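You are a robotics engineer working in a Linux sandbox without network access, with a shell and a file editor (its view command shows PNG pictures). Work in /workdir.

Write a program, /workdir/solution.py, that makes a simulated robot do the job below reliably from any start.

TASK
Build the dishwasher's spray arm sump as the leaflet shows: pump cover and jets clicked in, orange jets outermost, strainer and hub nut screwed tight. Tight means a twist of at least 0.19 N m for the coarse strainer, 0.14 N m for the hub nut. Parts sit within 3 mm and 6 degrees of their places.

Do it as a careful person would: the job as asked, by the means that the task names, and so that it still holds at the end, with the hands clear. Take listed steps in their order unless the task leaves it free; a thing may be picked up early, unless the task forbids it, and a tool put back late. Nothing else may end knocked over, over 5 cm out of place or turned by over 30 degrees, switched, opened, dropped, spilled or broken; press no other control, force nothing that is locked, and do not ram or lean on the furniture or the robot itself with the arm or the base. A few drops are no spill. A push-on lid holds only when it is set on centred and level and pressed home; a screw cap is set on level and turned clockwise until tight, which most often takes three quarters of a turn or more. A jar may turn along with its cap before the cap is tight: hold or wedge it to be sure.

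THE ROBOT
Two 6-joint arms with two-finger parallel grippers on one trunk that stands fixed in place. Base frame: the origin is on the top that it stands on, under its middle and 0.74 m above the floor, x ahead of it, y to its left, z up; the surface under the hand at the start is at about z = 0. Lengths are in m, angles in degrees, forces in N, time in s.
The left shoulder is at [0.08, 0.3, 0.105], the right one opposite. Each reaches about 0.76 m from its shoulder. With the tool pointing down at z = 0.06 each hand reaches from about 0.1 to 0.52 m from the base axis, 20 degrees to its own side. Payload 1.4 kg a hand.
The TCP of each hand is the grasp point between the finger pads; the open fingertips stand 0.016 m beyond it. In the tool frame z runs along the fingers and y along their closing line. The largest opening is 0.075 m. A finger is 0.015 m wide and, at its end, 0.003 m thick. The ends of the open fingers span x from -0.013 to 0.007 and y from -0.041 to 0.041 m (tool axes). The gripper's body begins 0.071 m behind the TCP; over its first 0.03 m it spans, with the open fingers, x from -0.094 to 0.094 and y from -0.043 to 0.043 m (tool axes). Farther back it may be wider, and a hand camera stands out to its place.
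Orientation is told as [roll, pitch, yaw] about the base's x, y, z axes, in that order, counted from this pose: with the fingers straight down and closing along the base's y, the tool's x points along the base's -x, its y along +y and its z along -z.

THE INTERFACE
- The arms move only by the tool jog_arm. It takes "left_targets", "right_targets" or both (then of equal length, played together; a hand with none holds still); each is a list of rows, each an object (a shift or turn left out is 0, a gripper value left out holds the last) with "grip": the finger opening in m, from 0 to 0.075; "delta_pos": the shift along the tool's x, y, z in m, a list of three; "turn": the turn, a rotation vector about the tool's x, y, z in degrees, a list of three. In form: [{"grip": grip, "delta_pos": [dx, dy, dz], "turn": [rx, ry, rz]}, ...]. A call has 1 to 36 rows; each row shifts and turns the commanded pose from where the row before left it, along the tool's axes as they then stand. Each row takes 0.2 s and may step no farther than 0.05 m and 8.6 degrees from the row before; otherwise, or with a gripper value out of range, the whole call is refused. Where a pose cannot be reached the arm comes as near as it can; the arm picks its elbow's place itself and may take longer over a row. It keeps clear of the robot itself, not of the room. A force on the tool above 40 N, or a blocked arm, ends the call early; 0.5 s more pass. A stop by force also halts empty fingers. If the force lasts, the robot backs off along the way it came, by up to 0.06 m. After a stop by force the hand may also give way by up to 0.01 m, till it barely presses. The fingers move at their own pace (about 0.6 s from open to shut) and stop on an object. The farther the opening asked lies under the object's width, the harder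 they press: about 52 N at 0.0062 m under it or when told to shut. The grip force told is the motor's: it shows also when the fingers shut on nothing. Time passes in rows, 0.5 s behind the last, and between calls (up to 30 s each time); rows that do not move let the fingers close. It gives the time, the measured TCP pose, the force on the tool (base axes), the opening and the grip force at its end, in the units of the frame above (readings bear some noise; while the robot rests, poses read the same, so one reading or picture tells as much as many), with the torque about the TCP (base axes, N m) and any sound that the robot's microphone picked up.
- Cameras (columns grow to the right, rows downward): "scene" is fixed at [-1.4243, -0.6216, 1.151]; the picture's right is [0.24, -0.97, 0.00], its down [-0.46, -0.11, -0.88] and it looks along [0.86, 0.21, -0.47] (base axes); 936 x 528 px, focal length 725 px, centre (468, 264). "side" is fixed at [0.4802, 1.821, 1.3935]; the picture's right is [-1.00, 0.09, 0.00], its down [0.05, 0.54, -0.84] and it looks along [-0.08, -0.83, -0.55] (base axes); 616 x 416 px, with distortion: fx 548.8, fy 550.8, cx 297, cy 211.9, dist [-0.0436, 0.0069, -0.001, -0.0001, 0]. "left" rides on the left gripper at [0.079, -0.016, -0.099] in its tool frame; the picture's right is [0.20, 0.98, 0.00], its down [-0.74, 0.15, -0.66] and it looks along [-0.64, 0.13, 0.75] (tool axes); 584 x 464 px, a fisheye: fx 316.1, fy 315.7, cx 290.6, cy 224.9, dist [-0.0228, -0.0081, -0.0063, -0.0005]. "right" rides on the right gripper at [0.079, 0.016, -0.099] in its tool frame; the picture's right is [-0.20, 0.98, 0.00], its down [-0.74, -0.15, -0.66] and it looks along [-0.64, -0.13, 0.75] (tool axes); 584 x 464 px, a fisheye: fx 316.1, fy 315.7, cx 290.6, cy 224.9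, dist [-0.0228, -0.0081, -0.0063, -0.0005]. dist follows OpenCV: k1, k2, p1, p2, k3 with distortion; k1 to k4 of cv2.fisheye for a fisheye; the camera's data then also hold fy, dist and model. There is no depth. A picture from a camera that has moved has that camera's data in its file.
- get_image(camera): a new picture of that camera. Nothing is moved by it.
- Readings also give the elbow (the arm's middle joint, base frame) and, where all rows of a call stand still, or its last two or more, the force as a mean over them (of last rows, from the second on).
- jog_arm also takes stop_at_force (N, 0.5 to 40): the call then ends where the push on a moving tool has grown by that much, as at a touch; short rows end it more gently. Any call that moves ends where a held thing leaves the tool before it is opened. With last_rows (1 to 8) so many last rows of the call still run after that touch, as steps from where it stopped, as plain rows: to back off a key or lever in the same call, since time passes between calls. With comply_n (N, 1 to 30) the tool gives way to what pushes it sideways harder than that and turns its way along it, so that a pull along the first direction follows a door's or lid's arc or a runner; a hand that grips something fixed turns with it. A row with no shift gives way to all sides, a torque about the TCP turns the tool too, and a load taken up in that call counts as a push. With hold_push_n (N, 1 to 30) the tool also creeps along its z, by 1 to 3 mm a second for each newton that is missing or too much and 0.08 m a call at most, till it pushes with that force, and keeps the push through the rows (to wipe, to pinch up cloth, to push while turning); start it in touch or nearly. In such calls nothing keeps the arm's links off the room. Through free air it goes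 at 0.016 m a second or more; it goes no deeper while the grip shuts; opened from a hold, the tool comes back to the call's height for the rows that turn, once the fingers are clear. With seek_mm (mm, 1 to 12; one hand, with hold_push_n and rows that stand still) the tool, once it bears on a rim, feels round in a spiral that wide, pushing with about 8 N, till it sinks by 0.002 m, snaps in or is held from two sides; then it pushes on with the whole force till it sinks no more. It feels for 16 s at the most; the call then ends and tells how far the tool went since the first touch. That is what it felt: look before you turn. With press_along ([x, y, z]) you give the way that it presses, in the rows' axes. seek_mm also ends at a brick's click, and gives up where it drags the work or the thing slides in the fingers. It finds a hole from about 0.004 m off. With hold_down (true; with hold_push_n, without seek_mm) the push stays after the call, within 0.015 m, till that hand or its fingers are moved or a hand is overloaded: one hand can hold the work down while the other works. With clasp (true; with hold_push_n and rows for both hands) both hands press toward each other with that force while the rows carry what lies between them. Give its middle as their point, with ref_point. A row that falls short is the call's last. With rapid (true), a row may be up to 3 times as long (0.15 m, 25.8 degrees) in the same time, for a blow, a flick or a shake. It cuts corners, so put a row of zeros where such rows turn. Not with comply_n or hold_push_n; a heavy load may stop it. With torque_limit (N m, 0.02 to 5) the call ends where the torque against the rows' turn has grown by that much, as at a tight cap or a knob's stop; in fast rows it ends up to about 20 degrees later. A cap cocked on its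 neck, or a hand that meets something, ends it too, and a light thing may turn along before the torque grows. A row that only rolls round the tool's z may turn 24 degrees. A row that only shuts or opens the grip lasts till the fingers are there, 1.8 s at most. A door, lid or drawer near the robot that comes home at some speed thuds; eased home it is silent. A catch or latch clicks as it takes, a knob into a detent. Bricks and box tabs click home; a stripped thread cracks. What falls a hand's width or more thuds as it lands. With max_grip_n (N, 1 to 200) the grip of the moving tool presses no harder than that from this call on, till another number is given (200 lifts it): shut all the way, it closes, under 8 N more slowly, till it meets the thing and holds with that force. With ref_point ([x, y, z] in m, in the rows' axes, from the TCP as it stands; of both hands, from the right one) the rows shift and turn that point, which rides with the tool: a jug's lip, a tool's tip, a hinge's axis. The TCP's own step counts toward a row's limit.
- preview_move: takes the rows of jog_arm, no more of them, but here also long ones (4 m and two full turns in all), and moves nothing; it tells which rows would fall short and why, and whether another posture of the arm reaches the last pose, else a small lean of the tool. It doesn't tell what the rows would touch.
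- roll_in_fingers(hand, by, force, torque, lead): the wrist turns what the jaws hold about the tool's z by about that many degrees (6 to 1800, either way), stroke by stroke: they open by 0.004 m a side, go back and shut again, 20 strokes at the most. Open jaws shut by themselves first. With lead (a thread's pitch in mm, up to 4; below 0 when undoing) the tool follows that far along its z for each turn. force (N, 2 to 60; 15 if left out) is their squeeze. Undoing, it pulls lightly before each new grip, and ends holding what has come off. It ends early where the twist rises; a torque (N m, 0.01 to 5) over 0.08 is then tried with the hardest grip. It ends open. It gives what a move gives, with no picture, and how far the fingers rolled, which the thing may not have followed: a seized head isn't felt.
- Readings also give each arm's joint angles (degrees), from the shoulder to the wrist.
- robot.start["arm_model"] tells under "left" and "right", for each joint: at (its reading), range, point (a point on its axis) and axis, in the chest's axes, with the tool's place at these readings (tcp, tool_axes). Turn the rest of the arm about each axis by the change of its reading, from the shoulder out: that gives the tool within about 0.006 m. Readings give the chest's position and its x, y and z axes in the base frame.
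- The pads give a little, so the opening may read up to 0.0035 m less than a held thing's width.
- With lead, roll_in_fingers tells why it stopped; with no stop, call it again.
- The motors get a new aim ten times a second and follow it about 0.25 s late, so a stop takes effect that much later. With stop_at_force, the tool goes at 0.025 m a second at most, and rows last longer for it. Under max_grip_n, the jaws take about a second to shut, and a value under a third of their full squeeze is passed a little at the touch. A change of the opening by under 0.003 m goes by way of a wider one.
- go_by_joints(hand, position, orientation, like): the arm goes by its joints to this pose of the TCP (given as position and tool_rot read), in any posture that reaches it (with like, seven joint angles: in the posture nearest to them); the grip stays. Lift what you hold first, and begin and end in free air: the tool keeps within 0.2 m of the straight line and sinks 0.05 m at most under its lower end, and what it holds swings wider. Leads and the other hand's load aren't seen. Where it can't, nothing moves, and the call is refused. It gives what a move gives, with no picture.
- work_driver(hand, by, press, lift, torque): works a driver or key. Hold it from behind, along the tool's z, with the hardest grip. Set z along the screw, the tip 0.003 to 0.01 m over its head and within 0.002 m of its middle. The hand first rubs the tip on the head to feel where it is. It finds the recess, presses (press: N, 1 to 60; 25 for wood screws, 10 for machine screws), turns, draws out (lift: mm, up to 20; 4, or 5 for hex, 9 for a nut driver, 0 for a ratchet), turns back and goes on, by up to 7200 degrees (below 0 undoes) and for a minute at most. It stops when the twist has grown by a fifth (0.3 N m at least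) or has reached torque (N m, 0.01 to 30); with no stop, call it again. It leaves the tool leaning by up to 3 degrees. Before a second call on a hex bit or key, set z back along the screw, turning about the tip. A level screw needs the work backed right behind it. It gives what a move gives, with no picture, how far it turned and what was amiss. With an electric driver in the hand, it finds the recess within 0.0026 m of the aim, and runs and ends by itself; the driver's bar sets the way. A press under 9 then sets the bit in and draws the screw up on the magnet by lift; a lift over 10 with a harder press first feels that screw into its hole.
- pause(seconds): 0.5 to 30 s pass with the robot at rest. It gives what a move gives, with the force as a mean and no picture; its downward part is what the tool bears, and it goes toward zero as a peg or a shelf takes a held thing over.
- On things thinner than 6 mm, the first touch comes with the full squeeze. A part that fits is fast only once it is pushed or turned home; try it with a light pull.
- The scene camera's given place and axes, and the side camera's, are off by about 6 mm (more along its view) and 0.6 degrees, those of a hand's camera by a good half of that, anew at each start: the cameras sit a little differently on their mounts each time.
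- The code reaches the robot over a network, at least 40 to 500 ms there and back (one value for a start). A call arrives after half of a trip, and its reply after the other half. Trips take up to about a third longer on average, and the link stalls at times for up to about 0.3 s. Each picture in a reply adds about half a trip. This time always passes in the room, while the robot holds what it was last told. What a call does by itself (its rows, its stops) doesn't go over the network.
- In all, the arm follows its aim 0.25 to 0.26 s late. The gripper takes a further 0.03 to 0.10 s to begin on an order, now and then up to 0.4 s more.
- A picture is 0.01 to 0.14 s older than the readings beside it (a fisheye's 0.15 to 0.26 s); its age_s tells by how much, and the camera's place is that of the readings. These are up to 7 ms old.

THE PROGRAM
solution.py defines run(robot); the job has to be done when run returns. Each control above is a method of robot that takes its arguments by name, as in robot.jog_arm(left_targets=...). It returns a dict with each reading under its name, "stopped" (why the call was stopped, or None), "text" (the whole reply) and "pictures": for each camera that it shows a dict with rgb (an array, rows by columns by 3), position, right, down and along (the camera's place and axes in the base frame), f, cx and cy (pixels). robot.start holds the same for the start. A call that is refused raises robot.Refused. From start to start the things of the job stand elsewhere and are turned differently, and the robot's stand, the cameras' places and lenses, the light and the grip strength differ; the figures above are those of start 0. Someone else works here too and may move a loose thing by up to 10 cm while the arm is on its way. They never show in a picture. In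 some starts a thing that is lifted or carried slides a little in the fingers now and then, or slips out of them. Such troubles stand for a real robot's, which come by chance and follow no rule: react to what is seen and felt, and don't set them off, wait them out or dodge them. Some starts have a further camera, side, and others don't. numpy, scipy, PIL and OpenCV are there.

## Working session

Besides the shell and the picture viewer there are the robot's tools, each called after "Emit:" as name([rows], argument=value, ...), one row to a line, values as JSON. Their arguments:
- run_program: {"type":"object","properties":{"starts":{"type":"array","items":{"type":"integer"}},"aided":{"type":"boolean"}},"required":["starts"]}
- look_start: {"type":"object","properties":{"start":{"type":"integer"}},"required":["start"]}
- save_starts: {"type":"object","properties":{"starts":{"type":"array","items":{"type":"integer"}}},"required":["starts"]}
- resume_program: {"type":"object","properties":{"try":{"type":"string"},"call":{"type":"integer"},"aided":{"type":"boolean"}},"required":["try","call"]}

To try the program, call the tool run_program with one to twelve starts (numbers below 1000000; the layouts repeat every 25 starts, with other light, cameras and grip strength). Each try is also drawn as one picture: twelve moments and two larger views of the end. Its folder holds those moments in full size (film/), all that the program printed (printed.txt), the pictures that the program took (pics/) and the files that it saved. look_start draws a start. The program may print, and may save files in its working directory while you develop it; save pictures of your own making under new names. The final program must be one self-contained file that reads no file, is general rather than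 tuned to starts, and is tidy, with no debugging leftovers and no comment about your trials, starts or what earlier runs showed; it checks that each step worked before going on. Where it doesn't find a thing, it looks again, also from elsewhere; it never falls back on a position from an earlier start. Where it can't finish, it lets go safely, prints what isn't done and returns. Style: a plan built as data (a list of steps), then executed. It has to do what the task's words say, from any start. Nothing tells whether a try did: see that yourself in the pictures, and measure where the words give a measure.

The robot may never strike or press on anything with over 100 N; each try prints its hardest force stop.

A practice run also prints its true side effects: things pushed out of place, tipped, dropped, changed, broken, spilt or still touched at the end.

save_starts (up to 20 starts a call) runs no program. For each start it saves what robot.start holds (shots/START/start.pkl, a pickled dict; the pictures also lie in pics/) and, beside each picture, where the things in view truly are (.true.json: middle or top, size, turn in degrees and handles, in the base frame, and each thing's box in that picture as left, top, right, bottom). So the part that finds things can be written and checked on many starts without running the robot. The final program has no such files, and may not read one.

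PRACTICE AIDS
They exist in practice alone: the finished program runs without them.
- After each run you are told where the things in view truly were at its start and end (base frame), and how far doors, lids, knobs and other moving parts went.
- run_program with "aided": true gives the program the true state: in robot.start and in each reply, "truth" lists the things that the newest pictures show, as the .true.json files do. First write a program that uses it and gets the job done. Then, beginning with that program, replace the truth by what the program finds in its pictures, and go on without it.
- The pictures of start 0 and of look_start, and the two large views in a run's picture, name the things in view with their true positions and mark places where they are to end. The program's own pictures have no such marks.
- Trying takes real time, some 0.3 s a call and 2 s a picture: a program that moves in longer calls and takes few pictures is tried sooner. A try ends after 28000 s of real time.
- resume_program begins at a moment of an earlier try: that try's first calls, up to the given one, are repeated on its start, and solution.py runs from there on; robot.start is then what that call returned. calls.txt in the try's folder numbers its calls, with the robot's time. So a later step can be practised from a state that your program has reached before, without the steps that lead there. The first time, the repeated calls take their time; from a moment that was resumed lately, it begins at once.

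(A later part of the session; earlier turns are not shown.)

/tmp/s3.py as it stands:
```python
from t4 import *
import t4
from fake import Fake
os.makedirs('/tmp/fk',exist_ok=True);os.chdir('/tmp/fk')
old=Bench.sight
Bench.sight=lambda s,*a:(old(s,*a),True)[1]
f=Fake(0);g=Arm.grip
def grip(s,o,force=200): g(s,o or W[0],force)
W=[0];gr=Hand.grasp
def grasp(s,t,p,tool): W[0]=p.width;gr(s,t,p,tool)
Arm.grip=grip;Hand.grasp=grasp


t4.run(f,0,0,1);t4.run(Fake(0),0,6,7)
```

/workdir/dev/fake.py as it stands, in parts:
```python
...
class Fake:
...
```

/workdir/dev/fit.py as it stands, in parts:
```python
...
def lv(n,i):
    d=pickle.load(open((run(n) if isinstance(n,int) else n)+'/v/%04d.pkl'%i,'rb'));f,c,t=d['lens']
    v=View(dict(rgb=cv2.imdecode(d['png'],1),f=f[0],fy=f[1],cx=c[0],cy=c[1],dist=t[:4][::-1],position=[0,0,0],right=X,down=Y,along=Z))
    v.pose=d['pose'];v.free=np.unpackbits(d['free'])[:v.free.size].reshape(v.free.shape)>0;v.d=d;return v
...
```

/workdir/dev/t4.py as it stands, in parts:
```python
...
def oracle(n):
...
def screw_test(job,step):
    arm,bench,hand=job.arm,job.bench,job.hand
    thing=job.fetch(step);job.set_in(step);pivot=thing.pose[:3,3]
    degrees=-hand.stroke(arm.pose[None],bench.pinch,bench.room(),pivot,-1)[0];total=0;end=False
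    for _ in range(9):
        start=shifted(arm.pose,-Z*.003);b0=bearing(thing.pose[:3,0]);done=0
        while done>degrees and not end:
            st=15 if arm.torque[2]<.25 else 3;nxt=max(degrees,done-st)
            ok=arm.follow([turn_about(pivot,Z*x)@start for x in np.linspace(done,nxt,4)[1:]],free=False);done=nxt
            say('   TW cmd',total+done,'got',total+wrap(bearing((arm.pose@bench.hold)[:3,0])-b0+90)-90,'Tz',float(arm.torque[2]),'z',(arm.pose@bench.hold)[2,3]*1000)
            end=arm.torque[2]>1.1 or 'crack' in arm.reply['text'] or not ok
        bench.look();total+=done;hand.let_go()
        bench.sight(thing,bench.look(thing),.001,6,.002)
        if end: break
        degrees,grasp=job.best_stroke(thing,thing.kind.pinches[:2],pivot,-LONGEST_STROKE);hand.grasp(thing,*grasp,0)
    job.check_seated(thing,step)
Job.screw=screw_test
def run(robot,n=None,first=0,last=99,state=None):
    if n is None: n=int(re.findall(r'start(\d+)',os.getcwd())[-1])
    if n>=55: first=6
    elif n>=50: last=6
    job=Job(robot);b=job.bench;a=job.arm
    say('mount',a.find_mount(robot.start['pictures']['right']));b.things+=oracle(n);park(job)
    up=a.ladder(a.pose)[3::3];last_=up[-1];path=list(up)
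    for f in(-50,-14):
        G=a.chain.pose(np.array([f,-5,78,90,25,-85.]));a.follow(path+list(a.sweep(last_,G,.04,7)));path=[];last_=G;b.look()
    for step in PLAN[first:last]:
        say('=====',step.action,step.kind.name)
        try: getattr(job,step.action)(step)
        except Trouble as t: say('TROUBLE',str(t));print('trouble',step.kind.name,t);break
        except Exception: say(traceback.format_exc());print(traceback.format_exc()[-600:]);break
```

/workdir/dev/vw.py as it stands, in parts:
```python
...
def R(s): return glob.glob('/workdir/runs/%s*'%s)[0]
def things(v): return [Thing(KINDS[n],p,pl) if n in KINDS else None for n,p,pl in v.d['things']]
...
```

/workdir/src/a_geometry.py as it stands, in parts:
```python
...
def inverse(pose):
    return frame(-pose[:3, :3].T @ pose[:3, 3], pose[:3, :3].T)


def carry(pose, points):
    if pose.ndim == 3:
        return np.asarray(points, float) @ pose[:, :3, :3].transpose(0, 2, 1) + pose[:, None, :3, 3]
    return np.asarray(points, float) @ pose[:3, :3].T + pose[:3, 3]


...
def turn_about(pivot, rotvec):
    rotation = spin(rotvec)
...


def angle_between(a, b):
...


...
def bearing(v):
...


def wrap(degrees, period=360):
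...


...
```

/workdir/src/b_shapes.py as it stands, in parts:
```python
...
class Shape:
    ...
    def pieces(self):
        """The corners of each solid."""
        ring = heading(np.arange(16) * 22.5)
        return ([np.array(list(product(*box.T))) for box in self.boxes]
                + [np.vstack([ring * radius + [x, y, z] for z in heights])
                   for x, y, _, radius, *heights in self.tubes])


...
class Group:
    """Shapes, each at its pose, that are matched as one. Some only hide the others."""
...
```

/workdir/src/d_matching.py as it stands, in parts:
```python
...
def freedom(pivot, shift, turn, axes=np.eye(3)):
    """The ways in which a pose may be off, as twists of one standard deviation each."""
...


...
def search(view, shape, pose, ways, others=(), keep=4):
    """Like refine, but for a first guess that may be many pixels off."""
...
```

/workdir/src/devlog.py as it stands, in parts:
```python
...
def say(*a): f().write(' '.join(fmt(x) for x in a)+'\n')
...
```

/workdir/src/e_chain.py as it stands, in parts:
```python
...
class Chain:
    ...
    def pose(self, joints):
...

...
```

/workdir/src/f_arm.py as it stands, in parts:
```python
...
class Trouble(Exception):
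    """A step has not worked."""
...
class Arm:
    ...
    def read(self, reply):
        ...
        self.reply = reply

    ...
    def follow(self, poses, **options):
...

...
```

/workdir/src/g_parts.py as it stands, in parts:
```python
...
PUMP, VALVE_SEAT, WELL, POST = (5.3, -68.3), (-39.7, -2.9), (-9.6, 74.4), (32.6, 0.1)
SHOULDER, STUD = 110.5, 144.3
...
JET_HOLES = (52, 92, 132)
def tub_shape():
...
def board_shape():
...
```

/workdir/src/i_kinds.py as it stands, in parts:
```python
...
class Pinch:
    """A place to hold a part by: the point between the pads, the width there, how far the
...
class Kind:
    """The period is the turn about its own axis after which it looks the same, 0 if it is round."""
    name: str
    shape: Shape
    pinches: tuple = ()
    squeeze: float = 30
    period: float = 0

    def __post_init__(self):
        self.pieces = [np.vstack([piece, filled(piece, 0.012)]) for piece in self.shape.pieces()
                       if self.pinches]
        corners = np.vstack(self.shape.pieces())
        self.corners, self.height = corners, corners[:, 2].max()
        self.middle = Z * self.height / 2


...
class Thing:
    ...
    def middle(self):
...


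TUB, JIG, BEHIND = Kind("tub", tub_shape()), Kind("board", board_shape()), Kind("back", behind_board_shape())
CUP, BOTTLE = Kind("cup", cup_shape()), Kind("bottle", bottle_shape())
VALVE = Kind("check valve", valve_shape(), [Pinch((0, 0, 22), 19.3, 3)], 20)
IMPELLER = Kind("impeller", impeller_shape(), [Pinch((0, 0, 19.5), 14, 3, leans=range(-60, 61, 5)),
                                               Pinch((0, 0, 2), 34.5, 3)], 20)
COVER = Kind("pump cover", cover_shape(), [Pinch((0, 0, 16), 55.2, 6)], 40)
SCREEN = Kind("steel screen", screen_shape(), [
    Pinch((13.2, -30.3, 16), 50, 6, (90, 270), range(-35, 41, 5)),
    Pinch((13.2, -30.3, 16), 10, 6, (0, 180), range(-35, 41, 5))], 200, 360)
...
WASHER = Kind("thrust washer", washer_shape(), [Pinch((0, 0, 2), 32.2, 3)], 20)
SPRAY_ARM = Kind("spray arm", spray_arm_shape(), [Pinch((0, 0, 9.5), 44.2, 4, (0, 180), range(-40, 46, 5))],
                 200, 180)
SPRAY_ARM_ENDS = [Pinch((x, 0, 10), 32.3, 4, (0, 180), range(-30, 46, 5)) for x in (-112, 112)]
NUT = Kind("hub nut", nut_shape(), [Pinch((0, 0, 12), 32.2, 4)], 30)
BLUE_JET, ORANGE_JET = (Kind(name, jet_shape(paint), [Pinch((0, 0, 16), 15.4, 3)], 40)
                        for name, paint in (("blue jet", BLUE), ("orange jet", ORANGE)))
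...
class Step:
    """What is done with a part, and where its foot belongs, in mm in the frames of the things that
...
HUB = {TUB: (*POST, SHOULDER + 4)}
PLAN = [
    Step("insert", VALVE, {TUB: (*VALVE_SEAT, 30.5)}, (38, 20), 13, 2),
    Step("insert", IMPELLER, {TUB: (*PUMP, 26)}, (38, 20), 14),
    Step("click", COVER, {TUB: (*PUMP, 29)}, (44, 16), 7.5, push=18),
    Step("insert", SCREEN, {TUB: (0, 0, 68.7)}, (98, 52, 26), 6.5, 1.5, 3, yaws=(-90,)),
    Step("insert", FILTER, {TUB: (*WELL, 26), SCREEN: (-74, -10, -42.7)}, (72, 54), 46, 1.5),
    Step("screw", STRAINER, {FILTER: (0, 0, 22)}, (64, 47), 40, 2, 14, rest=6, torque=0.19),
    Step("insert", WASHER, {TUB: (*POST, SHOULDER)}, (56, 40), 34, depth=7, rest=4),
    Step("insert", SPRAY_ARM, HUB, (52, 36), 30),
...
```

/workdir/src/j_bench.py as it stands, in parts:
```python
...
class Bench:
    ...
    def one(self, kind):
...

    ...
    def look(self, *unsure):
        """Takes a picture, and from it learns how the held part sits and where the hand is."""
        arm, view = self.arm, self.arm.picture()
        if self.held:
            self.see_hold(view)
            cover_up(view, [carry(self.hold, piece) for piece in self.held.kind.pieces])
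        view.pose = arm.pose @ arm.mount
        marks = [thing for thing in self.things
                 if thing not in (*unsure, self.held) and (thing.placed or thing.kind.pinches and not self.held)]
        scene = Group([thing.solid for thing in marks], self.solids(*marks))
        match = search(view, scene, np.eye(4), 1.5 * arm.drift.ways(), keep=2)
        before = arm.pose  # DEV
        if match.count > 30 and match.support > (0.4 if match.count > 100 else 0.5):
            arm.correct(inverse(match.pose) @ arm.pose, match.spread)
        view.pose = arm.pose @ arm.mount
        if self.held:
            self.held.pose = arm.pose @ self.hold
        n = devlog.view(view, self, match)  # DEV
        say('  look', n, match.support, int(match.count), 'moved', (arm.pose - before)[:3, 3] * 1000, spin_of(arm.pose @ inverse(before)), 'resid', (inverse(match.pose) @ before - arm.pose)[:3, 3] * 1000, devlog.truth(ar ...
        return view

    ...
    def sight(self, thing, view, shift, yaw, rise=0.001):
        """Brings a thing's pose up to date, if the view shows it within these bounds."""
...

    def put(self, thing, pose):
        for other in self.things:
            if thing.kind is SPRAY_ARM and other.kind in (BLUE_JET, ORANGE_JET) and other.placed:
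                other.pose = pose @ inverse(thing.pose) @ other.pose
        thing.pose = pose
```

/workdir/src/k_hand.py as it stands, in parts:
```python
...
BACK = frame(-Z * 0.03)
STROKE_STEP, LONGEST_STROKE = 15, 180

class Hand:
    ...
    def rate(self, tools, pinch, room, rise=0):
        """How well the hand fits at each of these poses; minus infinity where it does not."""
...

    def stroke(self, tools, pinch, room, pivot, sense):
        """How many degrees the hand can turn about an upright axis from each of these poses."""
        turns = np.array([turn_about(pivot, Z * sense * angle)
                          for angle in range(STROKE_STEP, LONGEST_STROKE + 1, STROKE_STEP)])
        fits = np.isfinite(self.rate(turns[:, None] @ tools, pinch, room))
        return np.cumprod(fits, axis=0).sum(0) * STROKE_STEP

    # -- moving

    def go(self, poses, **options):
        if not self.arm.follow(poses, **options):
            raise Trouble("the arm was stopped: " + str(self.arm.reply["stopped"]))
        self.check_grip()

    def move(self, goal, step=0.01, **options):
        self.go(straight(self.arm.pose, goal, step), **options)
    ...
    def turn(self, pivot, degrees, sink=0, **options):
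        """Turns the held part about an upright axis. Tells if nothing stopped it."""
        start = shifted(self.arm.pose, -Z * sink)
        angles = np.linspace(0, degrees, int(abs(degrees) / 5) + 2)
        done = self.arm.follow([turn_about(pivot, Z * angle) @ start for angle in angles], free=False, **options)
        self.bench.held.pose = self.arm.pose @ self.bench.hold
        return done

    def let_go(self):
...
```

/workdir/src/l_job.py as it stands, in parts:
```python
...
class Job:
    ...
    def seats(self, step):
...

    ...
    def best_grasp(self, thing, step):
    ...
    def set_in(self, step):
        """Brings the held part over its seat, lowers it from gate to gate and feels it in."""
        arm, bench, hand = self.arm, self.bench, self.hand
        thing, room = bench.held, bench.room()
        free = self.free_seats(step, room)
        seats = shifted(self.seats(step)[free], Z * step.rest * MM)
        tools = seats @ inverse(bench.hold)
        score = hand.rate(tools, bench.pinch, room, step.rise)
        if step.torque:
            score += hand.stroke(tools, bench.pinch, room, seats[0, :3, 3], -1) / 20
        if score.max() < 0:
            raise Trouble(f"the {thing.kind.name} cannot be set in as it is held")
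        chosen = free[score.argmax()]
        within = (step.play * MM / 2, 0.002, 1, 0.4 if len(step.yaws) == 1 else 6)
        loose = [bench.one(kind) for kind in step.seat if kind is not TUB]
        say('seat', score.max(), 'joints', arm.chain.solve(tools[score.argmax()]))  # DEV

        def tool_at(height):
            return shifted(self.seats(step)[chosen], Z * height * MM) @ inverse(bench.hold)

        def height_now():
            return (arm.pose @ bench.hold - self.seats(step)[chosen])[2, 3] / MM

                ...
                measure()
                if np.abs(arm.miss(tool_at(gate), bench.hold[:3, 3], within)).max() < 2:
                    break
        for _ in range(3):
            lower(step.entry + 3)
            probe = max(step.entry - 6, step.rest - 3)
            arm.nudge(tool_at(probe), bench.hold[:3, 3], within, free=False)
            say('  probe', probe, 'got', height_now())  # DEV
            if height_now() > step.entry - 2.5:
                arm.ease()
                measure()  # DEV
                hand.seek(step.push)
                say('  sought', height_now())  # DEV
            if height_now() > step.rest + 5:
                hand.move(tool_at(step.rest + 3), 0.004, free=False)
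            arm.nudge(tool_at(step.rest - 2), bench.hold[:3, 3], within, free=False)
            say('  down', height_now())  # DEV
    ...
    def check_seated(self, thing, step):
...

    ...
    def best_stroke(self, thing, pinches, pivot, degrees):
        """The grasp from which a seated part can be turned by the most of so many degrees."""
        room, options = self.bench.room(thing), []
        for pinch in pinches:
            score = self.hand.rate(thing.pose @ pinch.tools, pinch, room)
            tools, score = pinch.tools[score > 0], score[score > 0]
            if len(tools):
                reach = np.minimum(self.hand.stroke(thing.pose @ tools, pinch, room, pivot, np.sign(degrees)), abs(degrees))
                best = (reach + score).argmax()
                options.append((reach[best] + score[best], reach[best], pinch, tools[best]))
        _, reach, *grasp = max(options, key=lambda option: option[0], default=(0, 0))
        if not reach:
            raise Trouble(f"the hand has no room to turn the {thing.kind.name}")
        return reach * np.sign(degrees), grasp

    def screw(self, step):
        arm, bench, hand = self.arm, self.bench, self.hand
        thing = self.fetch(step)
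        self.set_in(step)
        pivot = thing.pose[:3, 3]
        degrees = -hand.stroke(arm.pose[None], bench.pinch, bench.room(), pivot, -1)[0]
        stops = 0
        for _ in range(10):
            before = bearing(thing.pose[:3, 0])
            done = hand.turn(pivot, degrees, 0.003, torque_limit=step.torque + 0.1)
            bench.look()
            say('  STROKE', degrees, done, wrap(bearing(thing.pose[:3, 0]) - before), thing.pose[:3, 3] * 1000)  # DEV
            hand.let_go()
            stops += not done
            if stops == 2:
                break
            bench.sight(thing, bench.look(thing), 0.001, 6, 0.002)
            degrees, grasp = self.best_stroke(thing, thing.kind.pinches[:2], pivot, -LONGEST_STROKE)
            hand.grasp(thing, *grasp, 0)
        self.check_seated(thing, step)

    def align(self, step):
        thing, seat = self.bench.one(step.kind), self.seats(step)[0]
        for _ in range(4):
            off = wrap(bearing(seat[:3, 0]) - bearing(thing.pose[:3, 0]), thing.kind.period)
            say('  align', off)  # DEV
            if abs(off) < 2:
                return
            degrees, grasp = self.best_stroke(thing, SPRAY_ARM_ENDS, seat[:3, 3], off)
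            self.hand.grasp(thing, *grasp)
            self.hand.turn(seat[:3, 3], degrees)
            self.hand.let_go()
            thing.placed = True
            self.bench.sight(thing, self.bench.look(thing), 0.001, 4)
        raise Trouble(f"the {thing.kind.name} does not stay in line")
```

View /tmp/a.png

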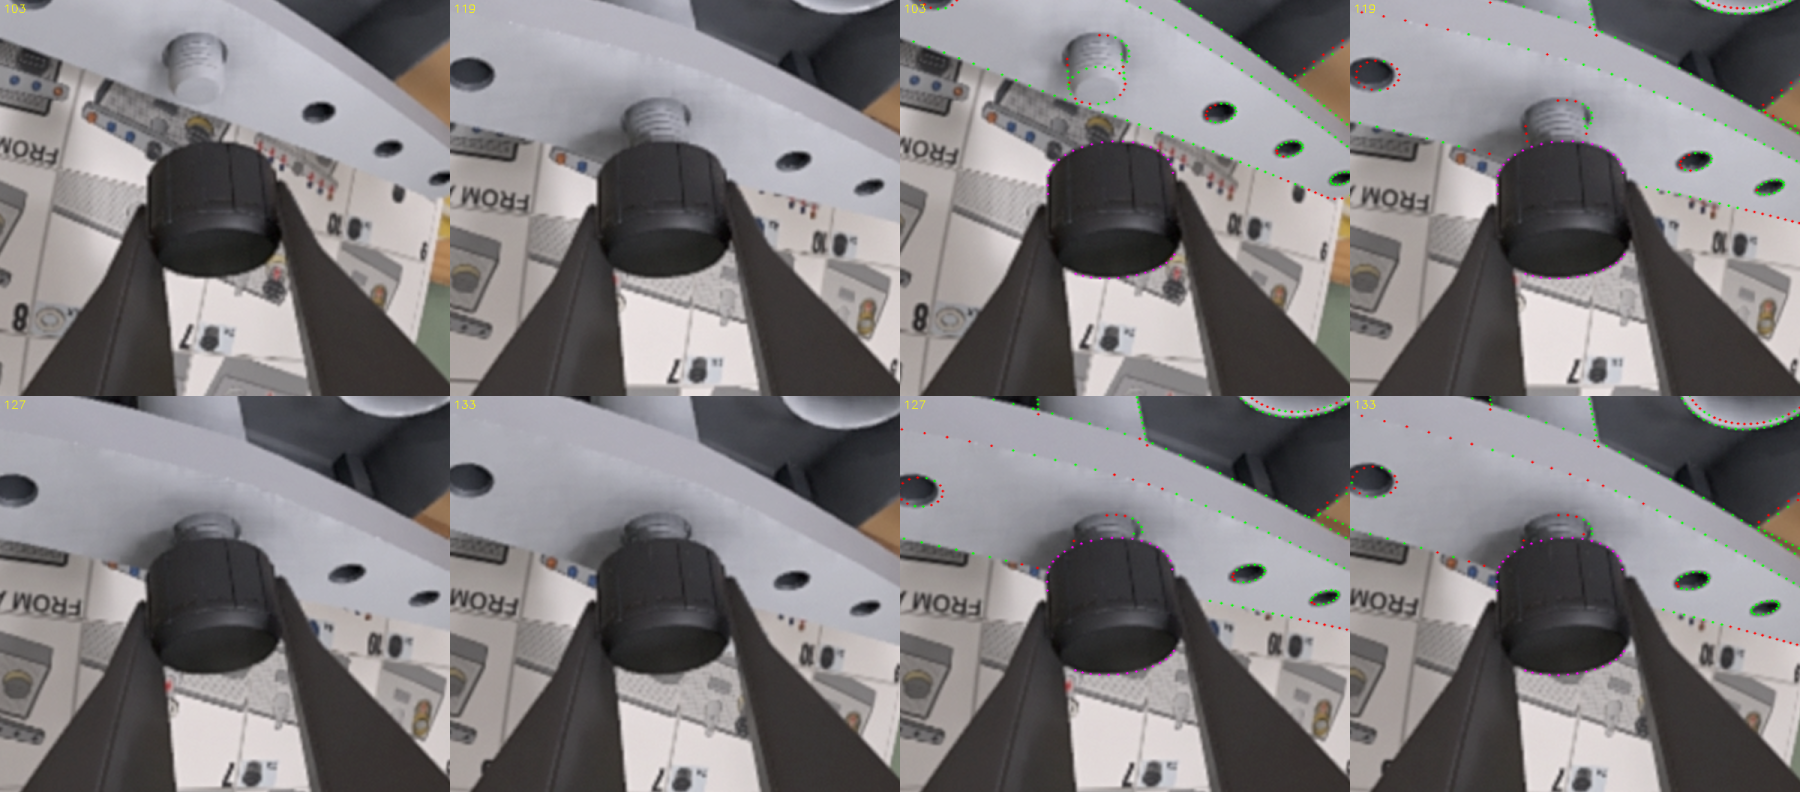

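```bash
cd /workdir; cat > /tmp/q.py <<'E'
from refit import *
import collections
res=collections.defaultdict(list)
for r in('012_start50','013_start52','013_start55','013_start56','013_start57'):
  r=R(r)
  for f in sorted(glob.glob(r+'/v/*.pkl')):
    d=pickle.load(open(f,'rb'));h=d['held']
    if h is None or not isinstance(d['truth'],list): continue
    name=d['things'][h][0]
    if name not in('fine filter','coarse strainer','thrust washer','spray arm','hub nut'): continue
    v=lv(r,int(f[-8:-4]));T=things(v)
    tb=[t for t in d['truth'] if 'dishwasher s' in t['name']];tr=[t for t in d['truth'] if name.split()[-1] in t['name'] and 'leaflet' not in t['name']]
    if not tb or not tr or np.linalg.norm(T[h].middle[:2]-[.44,-.14])>.07: continue
    off=np.array(tb[0]['centre'])-[.431,-.1597,.083];off[2]=0
    for key,ks in(('all',None),('fixed',(TUB,JIG,VALVE,IMPELLER,COVER))):
        marks=[t for t in T if t and t.placed and t is not T[h] and (ks is None or t.kind in ks)];rest=[t.solid for t in T if t and t not in marks and t is not T[h]]
        m=search(v,Group([t.solid for t in marks],rest),np.eye(4),freedom(d['tool'][:3,3],.0012,.3),keep=2)
        res[name,key].append([*((carry(inverse(m.pose),T[h].middle)-tr[0]['centre']+off)*1000),m.support,m.count])
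for k,e in res.items(): e=np.array(e);print(k,len(e),e.mean(0).round(2).tolist(),e.std(0)[:3].round(2).tolist())
E
dev/py /tmp/q.py
cat > /tmp/s4.py <<'E'
from t4 import *
from fake import Fake
os.chdir('/tmp/fk')
for n in(0,2,5,6,7,11,12,21):
    job=Job(Fake(5));b=job.bench;b.things+=oracle(n)
    for step in PLAN[:8]:
        th=next(t for t in b.things if t.kind is step.kind and not t.placed)
        if step.kind is SPRAY_ARM:
            step.yaws=(90,270);g=job.best_grasp(th,step);print(n,open('dev.txt').readlines()[-1].strip(),g and angle_between(-g[1][:3,2],Z))
        th.pose=job.seats(step)[0];th.placed=True
for e in(-3,3):
  for p in SPRAY_ARM_ENDS:
    room=b.room(th);s=job.hand.rate(th.pose@p.tools,p,room);print(s.max(),(s>0).sum(),(s>0).any() and job.hand.stroke(th.pose@p.tools[s>0],p,room,th.pose[:3,3],np.sign(e)))
E
dev/py /tmp/s4.py
```

```text
('fine filter', 'all') 7 [-0.24, 0.38, -1.07, 0.69, 332.7] [0.45, 0.29, 0.41]
('fine filter', 'fixed') 7 [-0.43, 0.43, -1.23, 0.64, 196.11] [0.36, 0.27, 0.55]
('coarse strainer', 'all') 5 [-1.06, -0.39, -0.64, 0.61, 321.33] [1.05, 1.13, 0.49]
('coarse strainer', 'fixed') 5 [-0.74, -0.56, -0.58, 0.56, 166.11] [1.0, 1.29, 0.32]
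('thrust washer', 'all') 15 [0.45, 0.55, -0.73, 0.78, 416.9] [0.55, 0.33, 0.55]
('thrust washer', 'fixed') 15 [0.45, 0.55, -0.73, 0.78, 416.9] [0.55, 0.33, 0.55]
('spray arm', 'all') 11 [1.01, 0.66, -0.6, 0.82, 231.6] [0.5, 0.38, 0.2]
('spray arm', 'fixed') 11 [1.01, 0.66, -0.6, 0.82, 231.6] [0.5, 0.38, 0.2]
('hub nut', 'all') 30 [1.22, 0.36, -1.04, 0.71, 396.0] [0.83, 0.77, 0.39]
('hub nut', 'fixed') 30 [1.42, 0.43, -0.7, 0.79, 241.51] [0.59, 0.49, 0.33]
0 option 44.20 22 5 49.39 52.09 30.000000000198483
2 option 44.20 13 1 45.19 52.09 30.000000000198483
5 option 44.20 19 4 52.39 52.09 30.000000000198483
6 option 44.20 21 2 43.39 52.09 30.000000000198483
7 option 44.20 22 5 55.83 52.44 35.000000000163645
11 option 44.20 16 2 43.31 52.09 30.000000000198483
12 option 44.20 17 3 48.50 52.09 30.000000000198483
21 option 44.20 11 2 49.39 52.09 30.000000000198483
-inf 0 False
55.19253331742774 6 [135 150 150   0   0   0]
-inf 0 False
55.19253331742774 6 [0 0 0 0 0 0]
```

```bash
cd /workdir; python - <<'E'
p='src/i_kinds.py';s=open(p).read()
a=s.index('HUB = {');b=s.index('PLAN = [')
s=s[:a]+'HUB = {TUB: (*POST, SHOULDER + 5)}\n'+s[b:]
s=s.replace('SPRAY_ARM_ENDS = [Pinch((x, 0, 10), 32.3, 4, (0, 180), range(-30, 46, 5)) for x in (-112, 112)]\n','')
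a=s.index('    Step("insert", WASHER')
s=s[:a]+'''    Step("insert", WASHER, {TUB: (*POST, SHOULDER + 1)}, (56, 40), 33, depth=7, rest=4),
    Step("insert", SPRAY_ARM, HUB, (52, 36), 29),
    Step("screw", NUT, {TUB: (*POST, STUD)}, (24, 8), 0.5, depth=2.5, torque=0.14),
    jet_step(BLUE_JET, -JET_HOLES[0]),
    Step("align", SPRAY_ARM, HUB, yaws=(90,)),
    jet_step(BLUE_JET, JET_HOLES[0]),
    *(jet_step(BLUE_JET, side * JET_HOLES[1]) for side in (-1, 1)),
    *(jet_step(ORANGE_JET, side * JET_HOLES[2]) for side in (-1, 1)),
    Step("align", SPRAY_ARM, HUB, yaws=(90,)),
]
'''
s=s.replace("HUB = {TUB: (*POST, SHOULDER + 5)}\n",'''def jet_step(kind, hole):
    return Step("click", kind, {SPRAY_ARM: (hole, 0, 8.2)}, (32, 15), 8, 0.8, push=15)


HUB = {TUB: (*POST, SHOULDER + 5)}
''')
s=s.replace('''    period: float = 0
''','''    period: float = 0
    snug: bool = False
''').replace('Kind("tub", tub_shape()), Kind("board", board_shape())','Kind("tub", tub_shape(), snug=True), Kind("board", board_shape(), snug=True)')
s=s.replace("19.3, 3)], 20)","19.3, 3)], 20, snug=True)").replace("34.5, 3)], 20)","34.5, 3)], 20, snug=True)").replace("55.2, 6)], 40)","55.2, 6)], 40, snug=True)")
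open(p,'w').write(s)

p='src/j_bench.py';s=open(p).read()
s=s.replace("(thing.placed or thing.kind.pinches and not self.held)]","(thing.kind.snug if thing.placed else thing.kind.pinches and not self.held)]")
open(p,'w').write(s)

p='src/k_hand.py';s=open(p).read()
a=s.index("    def stroke(");b=s.index("    # -- moving")
s=s[:a]+'''    def stroke(self, tools, pinch, room, pivot, degrees):
        """By how many of so many degrees the hand can turn about an upright axis from each pose."""
        count = int(np.ceil(abs(degrees) / 15))
        turns = np.array([turn_about(pivot, Z * angle) for angle in np.linspace(0, degrees, count + 1)[1:]])
        fits = np.isfinite(self.rate(turns[:, None] @ tools, pinch, room))
        return np.cumprod(fits, axis=0).sum(0) * abs(degrees) / count

'''+s[b:]
s=s.replace("STROKE_STEP, LONGEST_STROKE = 15, 180","STROKE = -180")
s=s.replace("follow([turn_about(pivot, Z * angle) @ start for angle in angles], free=False, **options)","follow([turn_about(pivot, Z * angle) @ start for angle in angles], free=False, **options)")
open(p,'w').write(s)

p='src/l_job.py';s=open(p).read()
s=s.replace("seats[0, :3, 3], -1) / 20","seats[0, :3, 3], STROKE) / 20")
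s=s.replace("if height_now() > step.entry - 2.5:","if height_now() > max(step.entry - 2.5, step.depth):")
s=s.replace("np.minimum(self.hand.stroke(thing.pose @ tools, pinch, room, pivot, np.sign(degrees)), abs(degrees))","self.hand.stroke(thing.pose @ tools, pinch, room, pivot, degrees)")
s=s.replace("bench.room(), pivot, -1)[0]","bench.room(), pivot, STROKE)[0]").replace("-LONGEST_STROKE","STROKE")
s=s.replace("1, 0.4 if len(step.yaws) == 1 else 6)","1, 0.4 if step.kind is SCREEN else 6)")
a=s.index("    def align(")
s=s[:a]+'''    def align(self, step):
        """Turns the spray arm into line, by the outermost of its jets."""
        bench, hand = self.bench, self.hand
        thing, seat = bench.one(step.kind), self.seats(step)[0]
        for _ in range(4):
            off = wrap(bearing(seat[:3, 0]) - bearing(thing.pose[:3, 0]), thing.kind.period)
            say('  align', off)  # DEV
            if abs(off) < 2:
                return
            jet = max(bench.jets(), key=lambda jet: np.linalg.norm(jet.middle - thing.middle))
            degrees, grasp = self.best_stroke(jet, jet.kind.pinches, seat[:3, 3], off)
            hand.grasp(jet, *grasp, 0)
            hand.turn(seat[:3, 3], degrees)
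            hand.let_go()
            jet.pose, jet.placed = turn_about(seat[:3, 3], -Z * degrees) @ jet.pose, True
            bench.put(thing, turn_about(seat[:3, 3], Z * degrees) @ thing.pose)
            bench.sight(thing, bench.look(), 0.001, 4)
        raise Trouble(f"the {thing.kind.name} does not stay in line")
'''
open(p,'w').write(s)
p='src/j_bench.py';s=open(p).read()
a=s.index("    def put(")
s=s[:a]+'''    def jets(self):
        return [thing for thing in self.things if thing.kind in (BLUE_JET, ORANGE_JET) and thing.placed]

    def put(self, thing, pose):
        for jet in self.jets() if thing.kind is SPRAY_ARM else ():
            jet.pose = pose @ inverse(thing.pose) @ jet.pose
        thing.pose = pose
'''
open(p,'w').write(s)

p='dev/t4.py';s=open(p).read()
s=s.replace("pivot,-1)[0]","pivot,STROKE)[0]").replace("-LONGEST_STROKE","STROKE").replace("range(9)","range(16)")
s=s.replace("    if n>=55: first=6\n    elif n>=50: last=6\n","    if n in(50,75): first,last=3,6\n    elif n>=55: first=6\n    if n in(57,61): PLAN.pop(8)\n")
s=s.replace("st=15 if arm.torque[2]<.25 else 3","st=22.5 if arm.torque[2]<.2 else 3").replace("np.linspace(done,nxt,4)","np.linspace(done,nxt,5)")
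s=s.replace("        if end: break","        say('  AFTER',total,thing.middle*1000)\n        if end: break")
s=s.replace("    job.check_seated(thing,step)","    thing.placed=True")
open(p,'w').write(s)
E
dev/py /tmp/s3.py
```

```text
trouble check valve the check valve does not go in
```

Emit:
run_program(starts=[50,55,56,57], aided=true)

```text
start 50: the program ran to its end; ended at 71 s after 40 calls; force stops 0; side effects: none; picture: runs/014_start50/film.png
truly, at the start (base frame, m): pump impeller middle [0.449, -0.573, 0.012], turned -71.0 degrees; check valve middle [0.323, -0.5, 0.035], turned -90.0 degrees; steel screen middle [0.373, 0.195, 0.039], turned 0.0 degrees; fine filter middle [0.481, -0.36, 0.049], turned -90.0 degrees; thrust washer middle [0.263, -0.498, 0.028], turned -90.0 degrees; new spray arm middle [0.178, -0.159, 0.008], turned 92.0 degrees; pump cover middle [0.391, -0.345, 0.032], turned -90.0 degrees; coarse strainer middle [0.452, -0.438, 0.049], turned 76.0 degrees; hub nut middle [0.282, -0.263, 0.029], turned 88.0 degrees; drive jet middle [0.265, -0.403, 0.033], turned -90.0 degrees; wash jet middle [0.323, -0.355, 0.033], turned -90.0 degrees; wash jet middle [0.323, -0.451, 0.033], turned -90.0 degrees; wash jet middle [0.265, -0.355, 0.033], turned -90.0 degrees; wash jet middle [0.265, -0.451, 0.033], turned -90.0 degrees; drive jet middle [0.323, -0.403, 0.033], turned -90.0 degrees; steel brush cup middle [0.253, -0.61, 0.043], turned 0.0 degrees
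truly, at the end (base frame, m): pump impeller middle [0.449, -0.573, 0.012], turned -71.0 degrees; check valve middle [0.323, -0.5, 0.035], turned -90.0 degrees; steel screen middle [0.431, -0.16, 0.081], turned -90.0 degrees; fine filter middle [0.46, -0.329, 0.049], turned -90.0 degrees; thrust washer middle [0.263, -0.498, 0.028], turned -90.0 degrees; new spray arm middle [0.178, -0.159, 0.008], turned 92.0 degrees; pump cover middle [0.391, -0.345, 0.032], turned -90.0 degrees; coarse strainer middle [0.452, -0.438, 0.049], turned 76.0 degrees; drive jet middle [0.265, -0.403, 0.033], turned -90.0 degrees; wash jet middle [0.323, -0.355, 0.033], turned -90.0 degrees; wash jet middle [0.323, -0.451, 0.033], turned -90.0 degrees; wash jet middle [0.265, -0.355, 0.033], turned -90.0 degrees; wash jet middle [0.265, -0.451, 0.033], turned -90.0 degrees; drive jet middle [0.323, -0.403, 0.033], turned -90.0 degrees; dishwasher sump middle [0.431, -0.16, 0.083], turned -90.0 degrees; sump board middle [0.373, -0.14, 0.017], turned -90.0 degrees
trouble fine filter the fine filter is not where it was

start 55: the program ran to its end; ended at 758 s after 434 calls; force stops 0; side effects: hub nut is still touched; picture: runs/014_start55/film.png
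truly, at the start (base frame, m): pump impeller middle [0.464, -0.564, 0.012], turned -113.0 degrees; check valve middle [0.323, -0.5, 0.035], turned -90.0 degrees; steel screen middle [0.373, 0.195, 0.039], turned 0.0 degrees; fine filter middle [0.481, -0.36, 0.049], turned -90.0 degrees; thrust washer middle [0.263, -0.498, 0.028], turned -90.0 degrees; new spray arm middle [0.292, -0.158, 0.026], turned 86.0 degrees; pump cover middle [0.194, -0.16, 0.014], turned 83.0 degrees; coarse strainer middle [0.436, -0.464, 0.049], turned -24.0 degrees; hub nut middle [0.176, -0.467, 0.011], turned 16.0 degrees; drive jet middle [0.265, -0.403, 0.033], turned -90.0 degrees; wash jet middle [0.323, -0.355, 0.033], turned -90.0 degrees; wash jet middle [0.323, -0.451, 0.033], turned -90.0 degrees; wash jet middle [0.265, -0.355, 0.033], turned -90.0 degrees; wash jet middle [0.265, -0.451, 0.033], turned -90.0 degrees; drive jet middle [0.323, -0.403, 0.033], turned -90.0 degrees; steel brush cup middle [0.253, -0.61, 0.043], turned 0.0 degrees
truly, at the end (base frame, m): pump impeller middle [0.464, -0.564, 0.012], turned -113.0 degrees; check valve middle [0.323, -0.501, 0.035], turned -90.0 degrees; steel screen middle [0.378, 0.194, 0.039], turned 0.0 degrees; fine filter middle [0.482, -0.362, 0.049], turned -90.0 degrees; thrust washer middle [0.398, -0.279, 0.149], turned 155.0 degrees; new spray arm middle [0.397, -0.281, 0.158], turned -77.0 degrees; pump cover middle [0.194, -0.16, 0.014], turned 83.0 degrees; coarse strainer middle [0.436, -0.466, 0.049], turned -24.0 degrees; hub nut middle [0.394, -0.287, 0.178], turned 177.0 degrees; drive jet middle [0.266, -0.403, 0.033], turned -90.0 degrees; wash jet middle [0.324, -0.357, 0.033], turned -84.0 degrees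; wash jet middle [0.323, -0.452, 0.033], turned -90.0 degrees; wash jet middle [0.265, -0.356, 0.033], turned -90.0 degrees; wash jet middle [0.265, -0.451, 0.033], turned -90.0 degrees; drive jet middle [0.324, -0.404, 0.033], turned -90.0 degrees; dishwasher sump middle [0.374, -0.255, 0.119], turned -116.0 degrees
trouble blue jet the blue jet is not where it was

start 56: the program ran to its end; ended at 92 s after 62 calls; force stops 2, the hardest at 43 N; side effects: sump board is still touched; picture: runs/014_start56/film.png
truly, at the start (base frame, m): pump impeller middle [0.293, -0.183, 0.03], turned -91.0 degrees; check valve middle [0.323, -0.5, 0.035], turned -90.0 degrees; steel screen middle [0.373, 0.195, 0.039], turned 0.0 degrees; fine filter middle [0.481, -0.36, 0.049], turned -90.0 degrees; thrust washer middle [0.263, -0.498, 0.028], turned -90.0 degrees; new spray arm middle [0.185, -0.247, 0.008], turned -87.0 degrees; pump cover middle [0.3, -0.272, 0.032], turned -103.0 degrees; coarse strainer middle [0.472, -0.498, 0.049], turned -36.0 degrees; hub nut middle [0.178, -0.535, 0.011], turned 27.0 degrees; drive jet middle [0.265, -0.403, 0.033], turned -90.0 degrees; wash jet middle [0.323, -0.355, 0.033], turned -90.0 degrees; wash jet middle [0.323, -0.451, 0.033], turned -90.0 degrees; wash jet middle [0.265, -0.355, 0.033], turned -90.0 degrees; wash jet middle [0.265, -0.451, 0.033], turned -90.0 degrees; drive jet middle [0.323, -0.403, 0.033], turned -90.0 degrees; steel brush cup middle [0.253, -0.61, 0.043], turned 0.0 degrees
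truly, at the end (base frame, m): pump impeller middle [0.292, -0.183, 0.03], turned -91.0 degrees; check valve middle [0.323, -0.5, 0.035], turned -90.0 degrees; steel screen middle [0.371, 0.195, 0.039], turned 0.0 degrees; fine filter middle [0.481, -0.359, 0.049], turned -90.0 degrees; thrust washer middle [0.461, -0.16, 0.114], turned -91.0 degrees; new spray arm middle [0.185, -0.247, 0.008], turned -87.0 degrees; pump cover middle [0.299, -0.272, 0.032], turned -103.0 degrees; coarse strainer middle [0.472, -0.497, 0.049], turned -36.0 degrees; hub nut middle [0.178, -0.535, 0.011], turned 27.0 degrees; drive jet middle [0.265, -0.403, 0.033], turned -90.0 degrees; wash jet middle [0.323, -0.355, 0.033], turned -90.0 degrees; wash jet middle [0.323, -0.451, 0.033], turned -90.0 degrees; wash jet middle [0.265, -0.355, 0.033], turned -90.0 degrees; wash jet middle [0.265, -0.451, 0.033], turned -90.0 degrees; drive jet middle [0.323, -0.403, 0.033], turned -90.0 degrees; sump board middle [0.372, -0.14, 0.017], turned -90.0 degrees
trouble spray arm the fingers do not get round the spray arm

start 57: the program ran to its end; ended at 199 s after 149 calls; force stops 0; side effects: none; picture: runs/014_start57/film.png
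truly, at the start (base frame, m): pump impeller middle [0.404, -0.334, 0.03], turned 122.0 degrees; check valve middle [0.323, -0.5, 0.035], turned -90.0 degrees; steel screen middle [0.373, 0.195, 0.039], turned 0.0 degrees; fine filter middle [0.481, -0.36, 0.049], turned -90.0 degrees; thrust washer middle [0.263, -0.498, 0.028], turned -90.0 degrees; new spray arm middle [0.241, -0.166, 0.026], turned -94.0 degrees; pump cover middle [0.441, -0.578, 0.014], turned 7.0 degrees; coarse strainer middle [0.478, -0.46, 0.049], turned -90.0 degrees; hub nut middle [0.205, -0.38, 0.011], turned 154.0 degrees; drive jet middle [0.265, -0.403, 0.033], turned -90.0 degrees; wash jet middle [0.323, -0.355, 0.033], turned -90.0 degrees; wash jet middle [0.323, -0.451, 0.033], turned -90.0 degrees; wash jet middle [0.265, -0.355, 0.033], turned -90.0 degrees; wash jet middle [0.265, -0.451, 0.033], turned -90.0 degrees; drive jet middle [0.323, -0.403, 0.033], turned -90.0 degrees; steel brush cup middle [0.253, -0.61, 0.043], turned 0.0 degrees
truly, at the end (base frame, m): pump impeller middle [0.404, -0.334, 0.03], turned 122.0 degrees; check valve middle [0.323, -0.5, 0.035], turned -90.0 degrees; steel screen middle [0.373, 0.195, 0.039], turned 0.0 degrees; fine filter middle [0.481, -0.36, 0.049], turned -90.0 degrees; new spray arm middle [0.463, -0.16, 0.124], turned -92.0 degrees; pump cover middle [0.441, -0.578, 0.014], turned 7.0 degrees; coarse strainer middle [0.478, -0.46, 0.049], turned -90.0 degrees; hub nut middle [0.205, -0.38, 0.011], turned 154.0 degrees; wash jet middle [0.465, -0.108, 0.136], turned 76.0 degrees; wash jet middle [0.265, -0.451, 0.033], turned -90.0 degrees; dishwasher sump middle [0.431, -0.16, 0.083], turned -90.0 degrees; sump board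 middle [0.373, -0.14, 0.017], turned -90.0 degrees; spray arm sump leaflet middle [0.635, -0.11, 0.133], turned -90.0 degrees; dish towel middle [0.511, 0.316, 0.022], its own corners [[0.38, 0.371, 0.003], [0.47, 0.332, 0.001], [0.645, 0.288, 0.002], [0.508, 0.222, 0.0]], 23% lying open
trouble spray arm the spray arm does not stay in line
```

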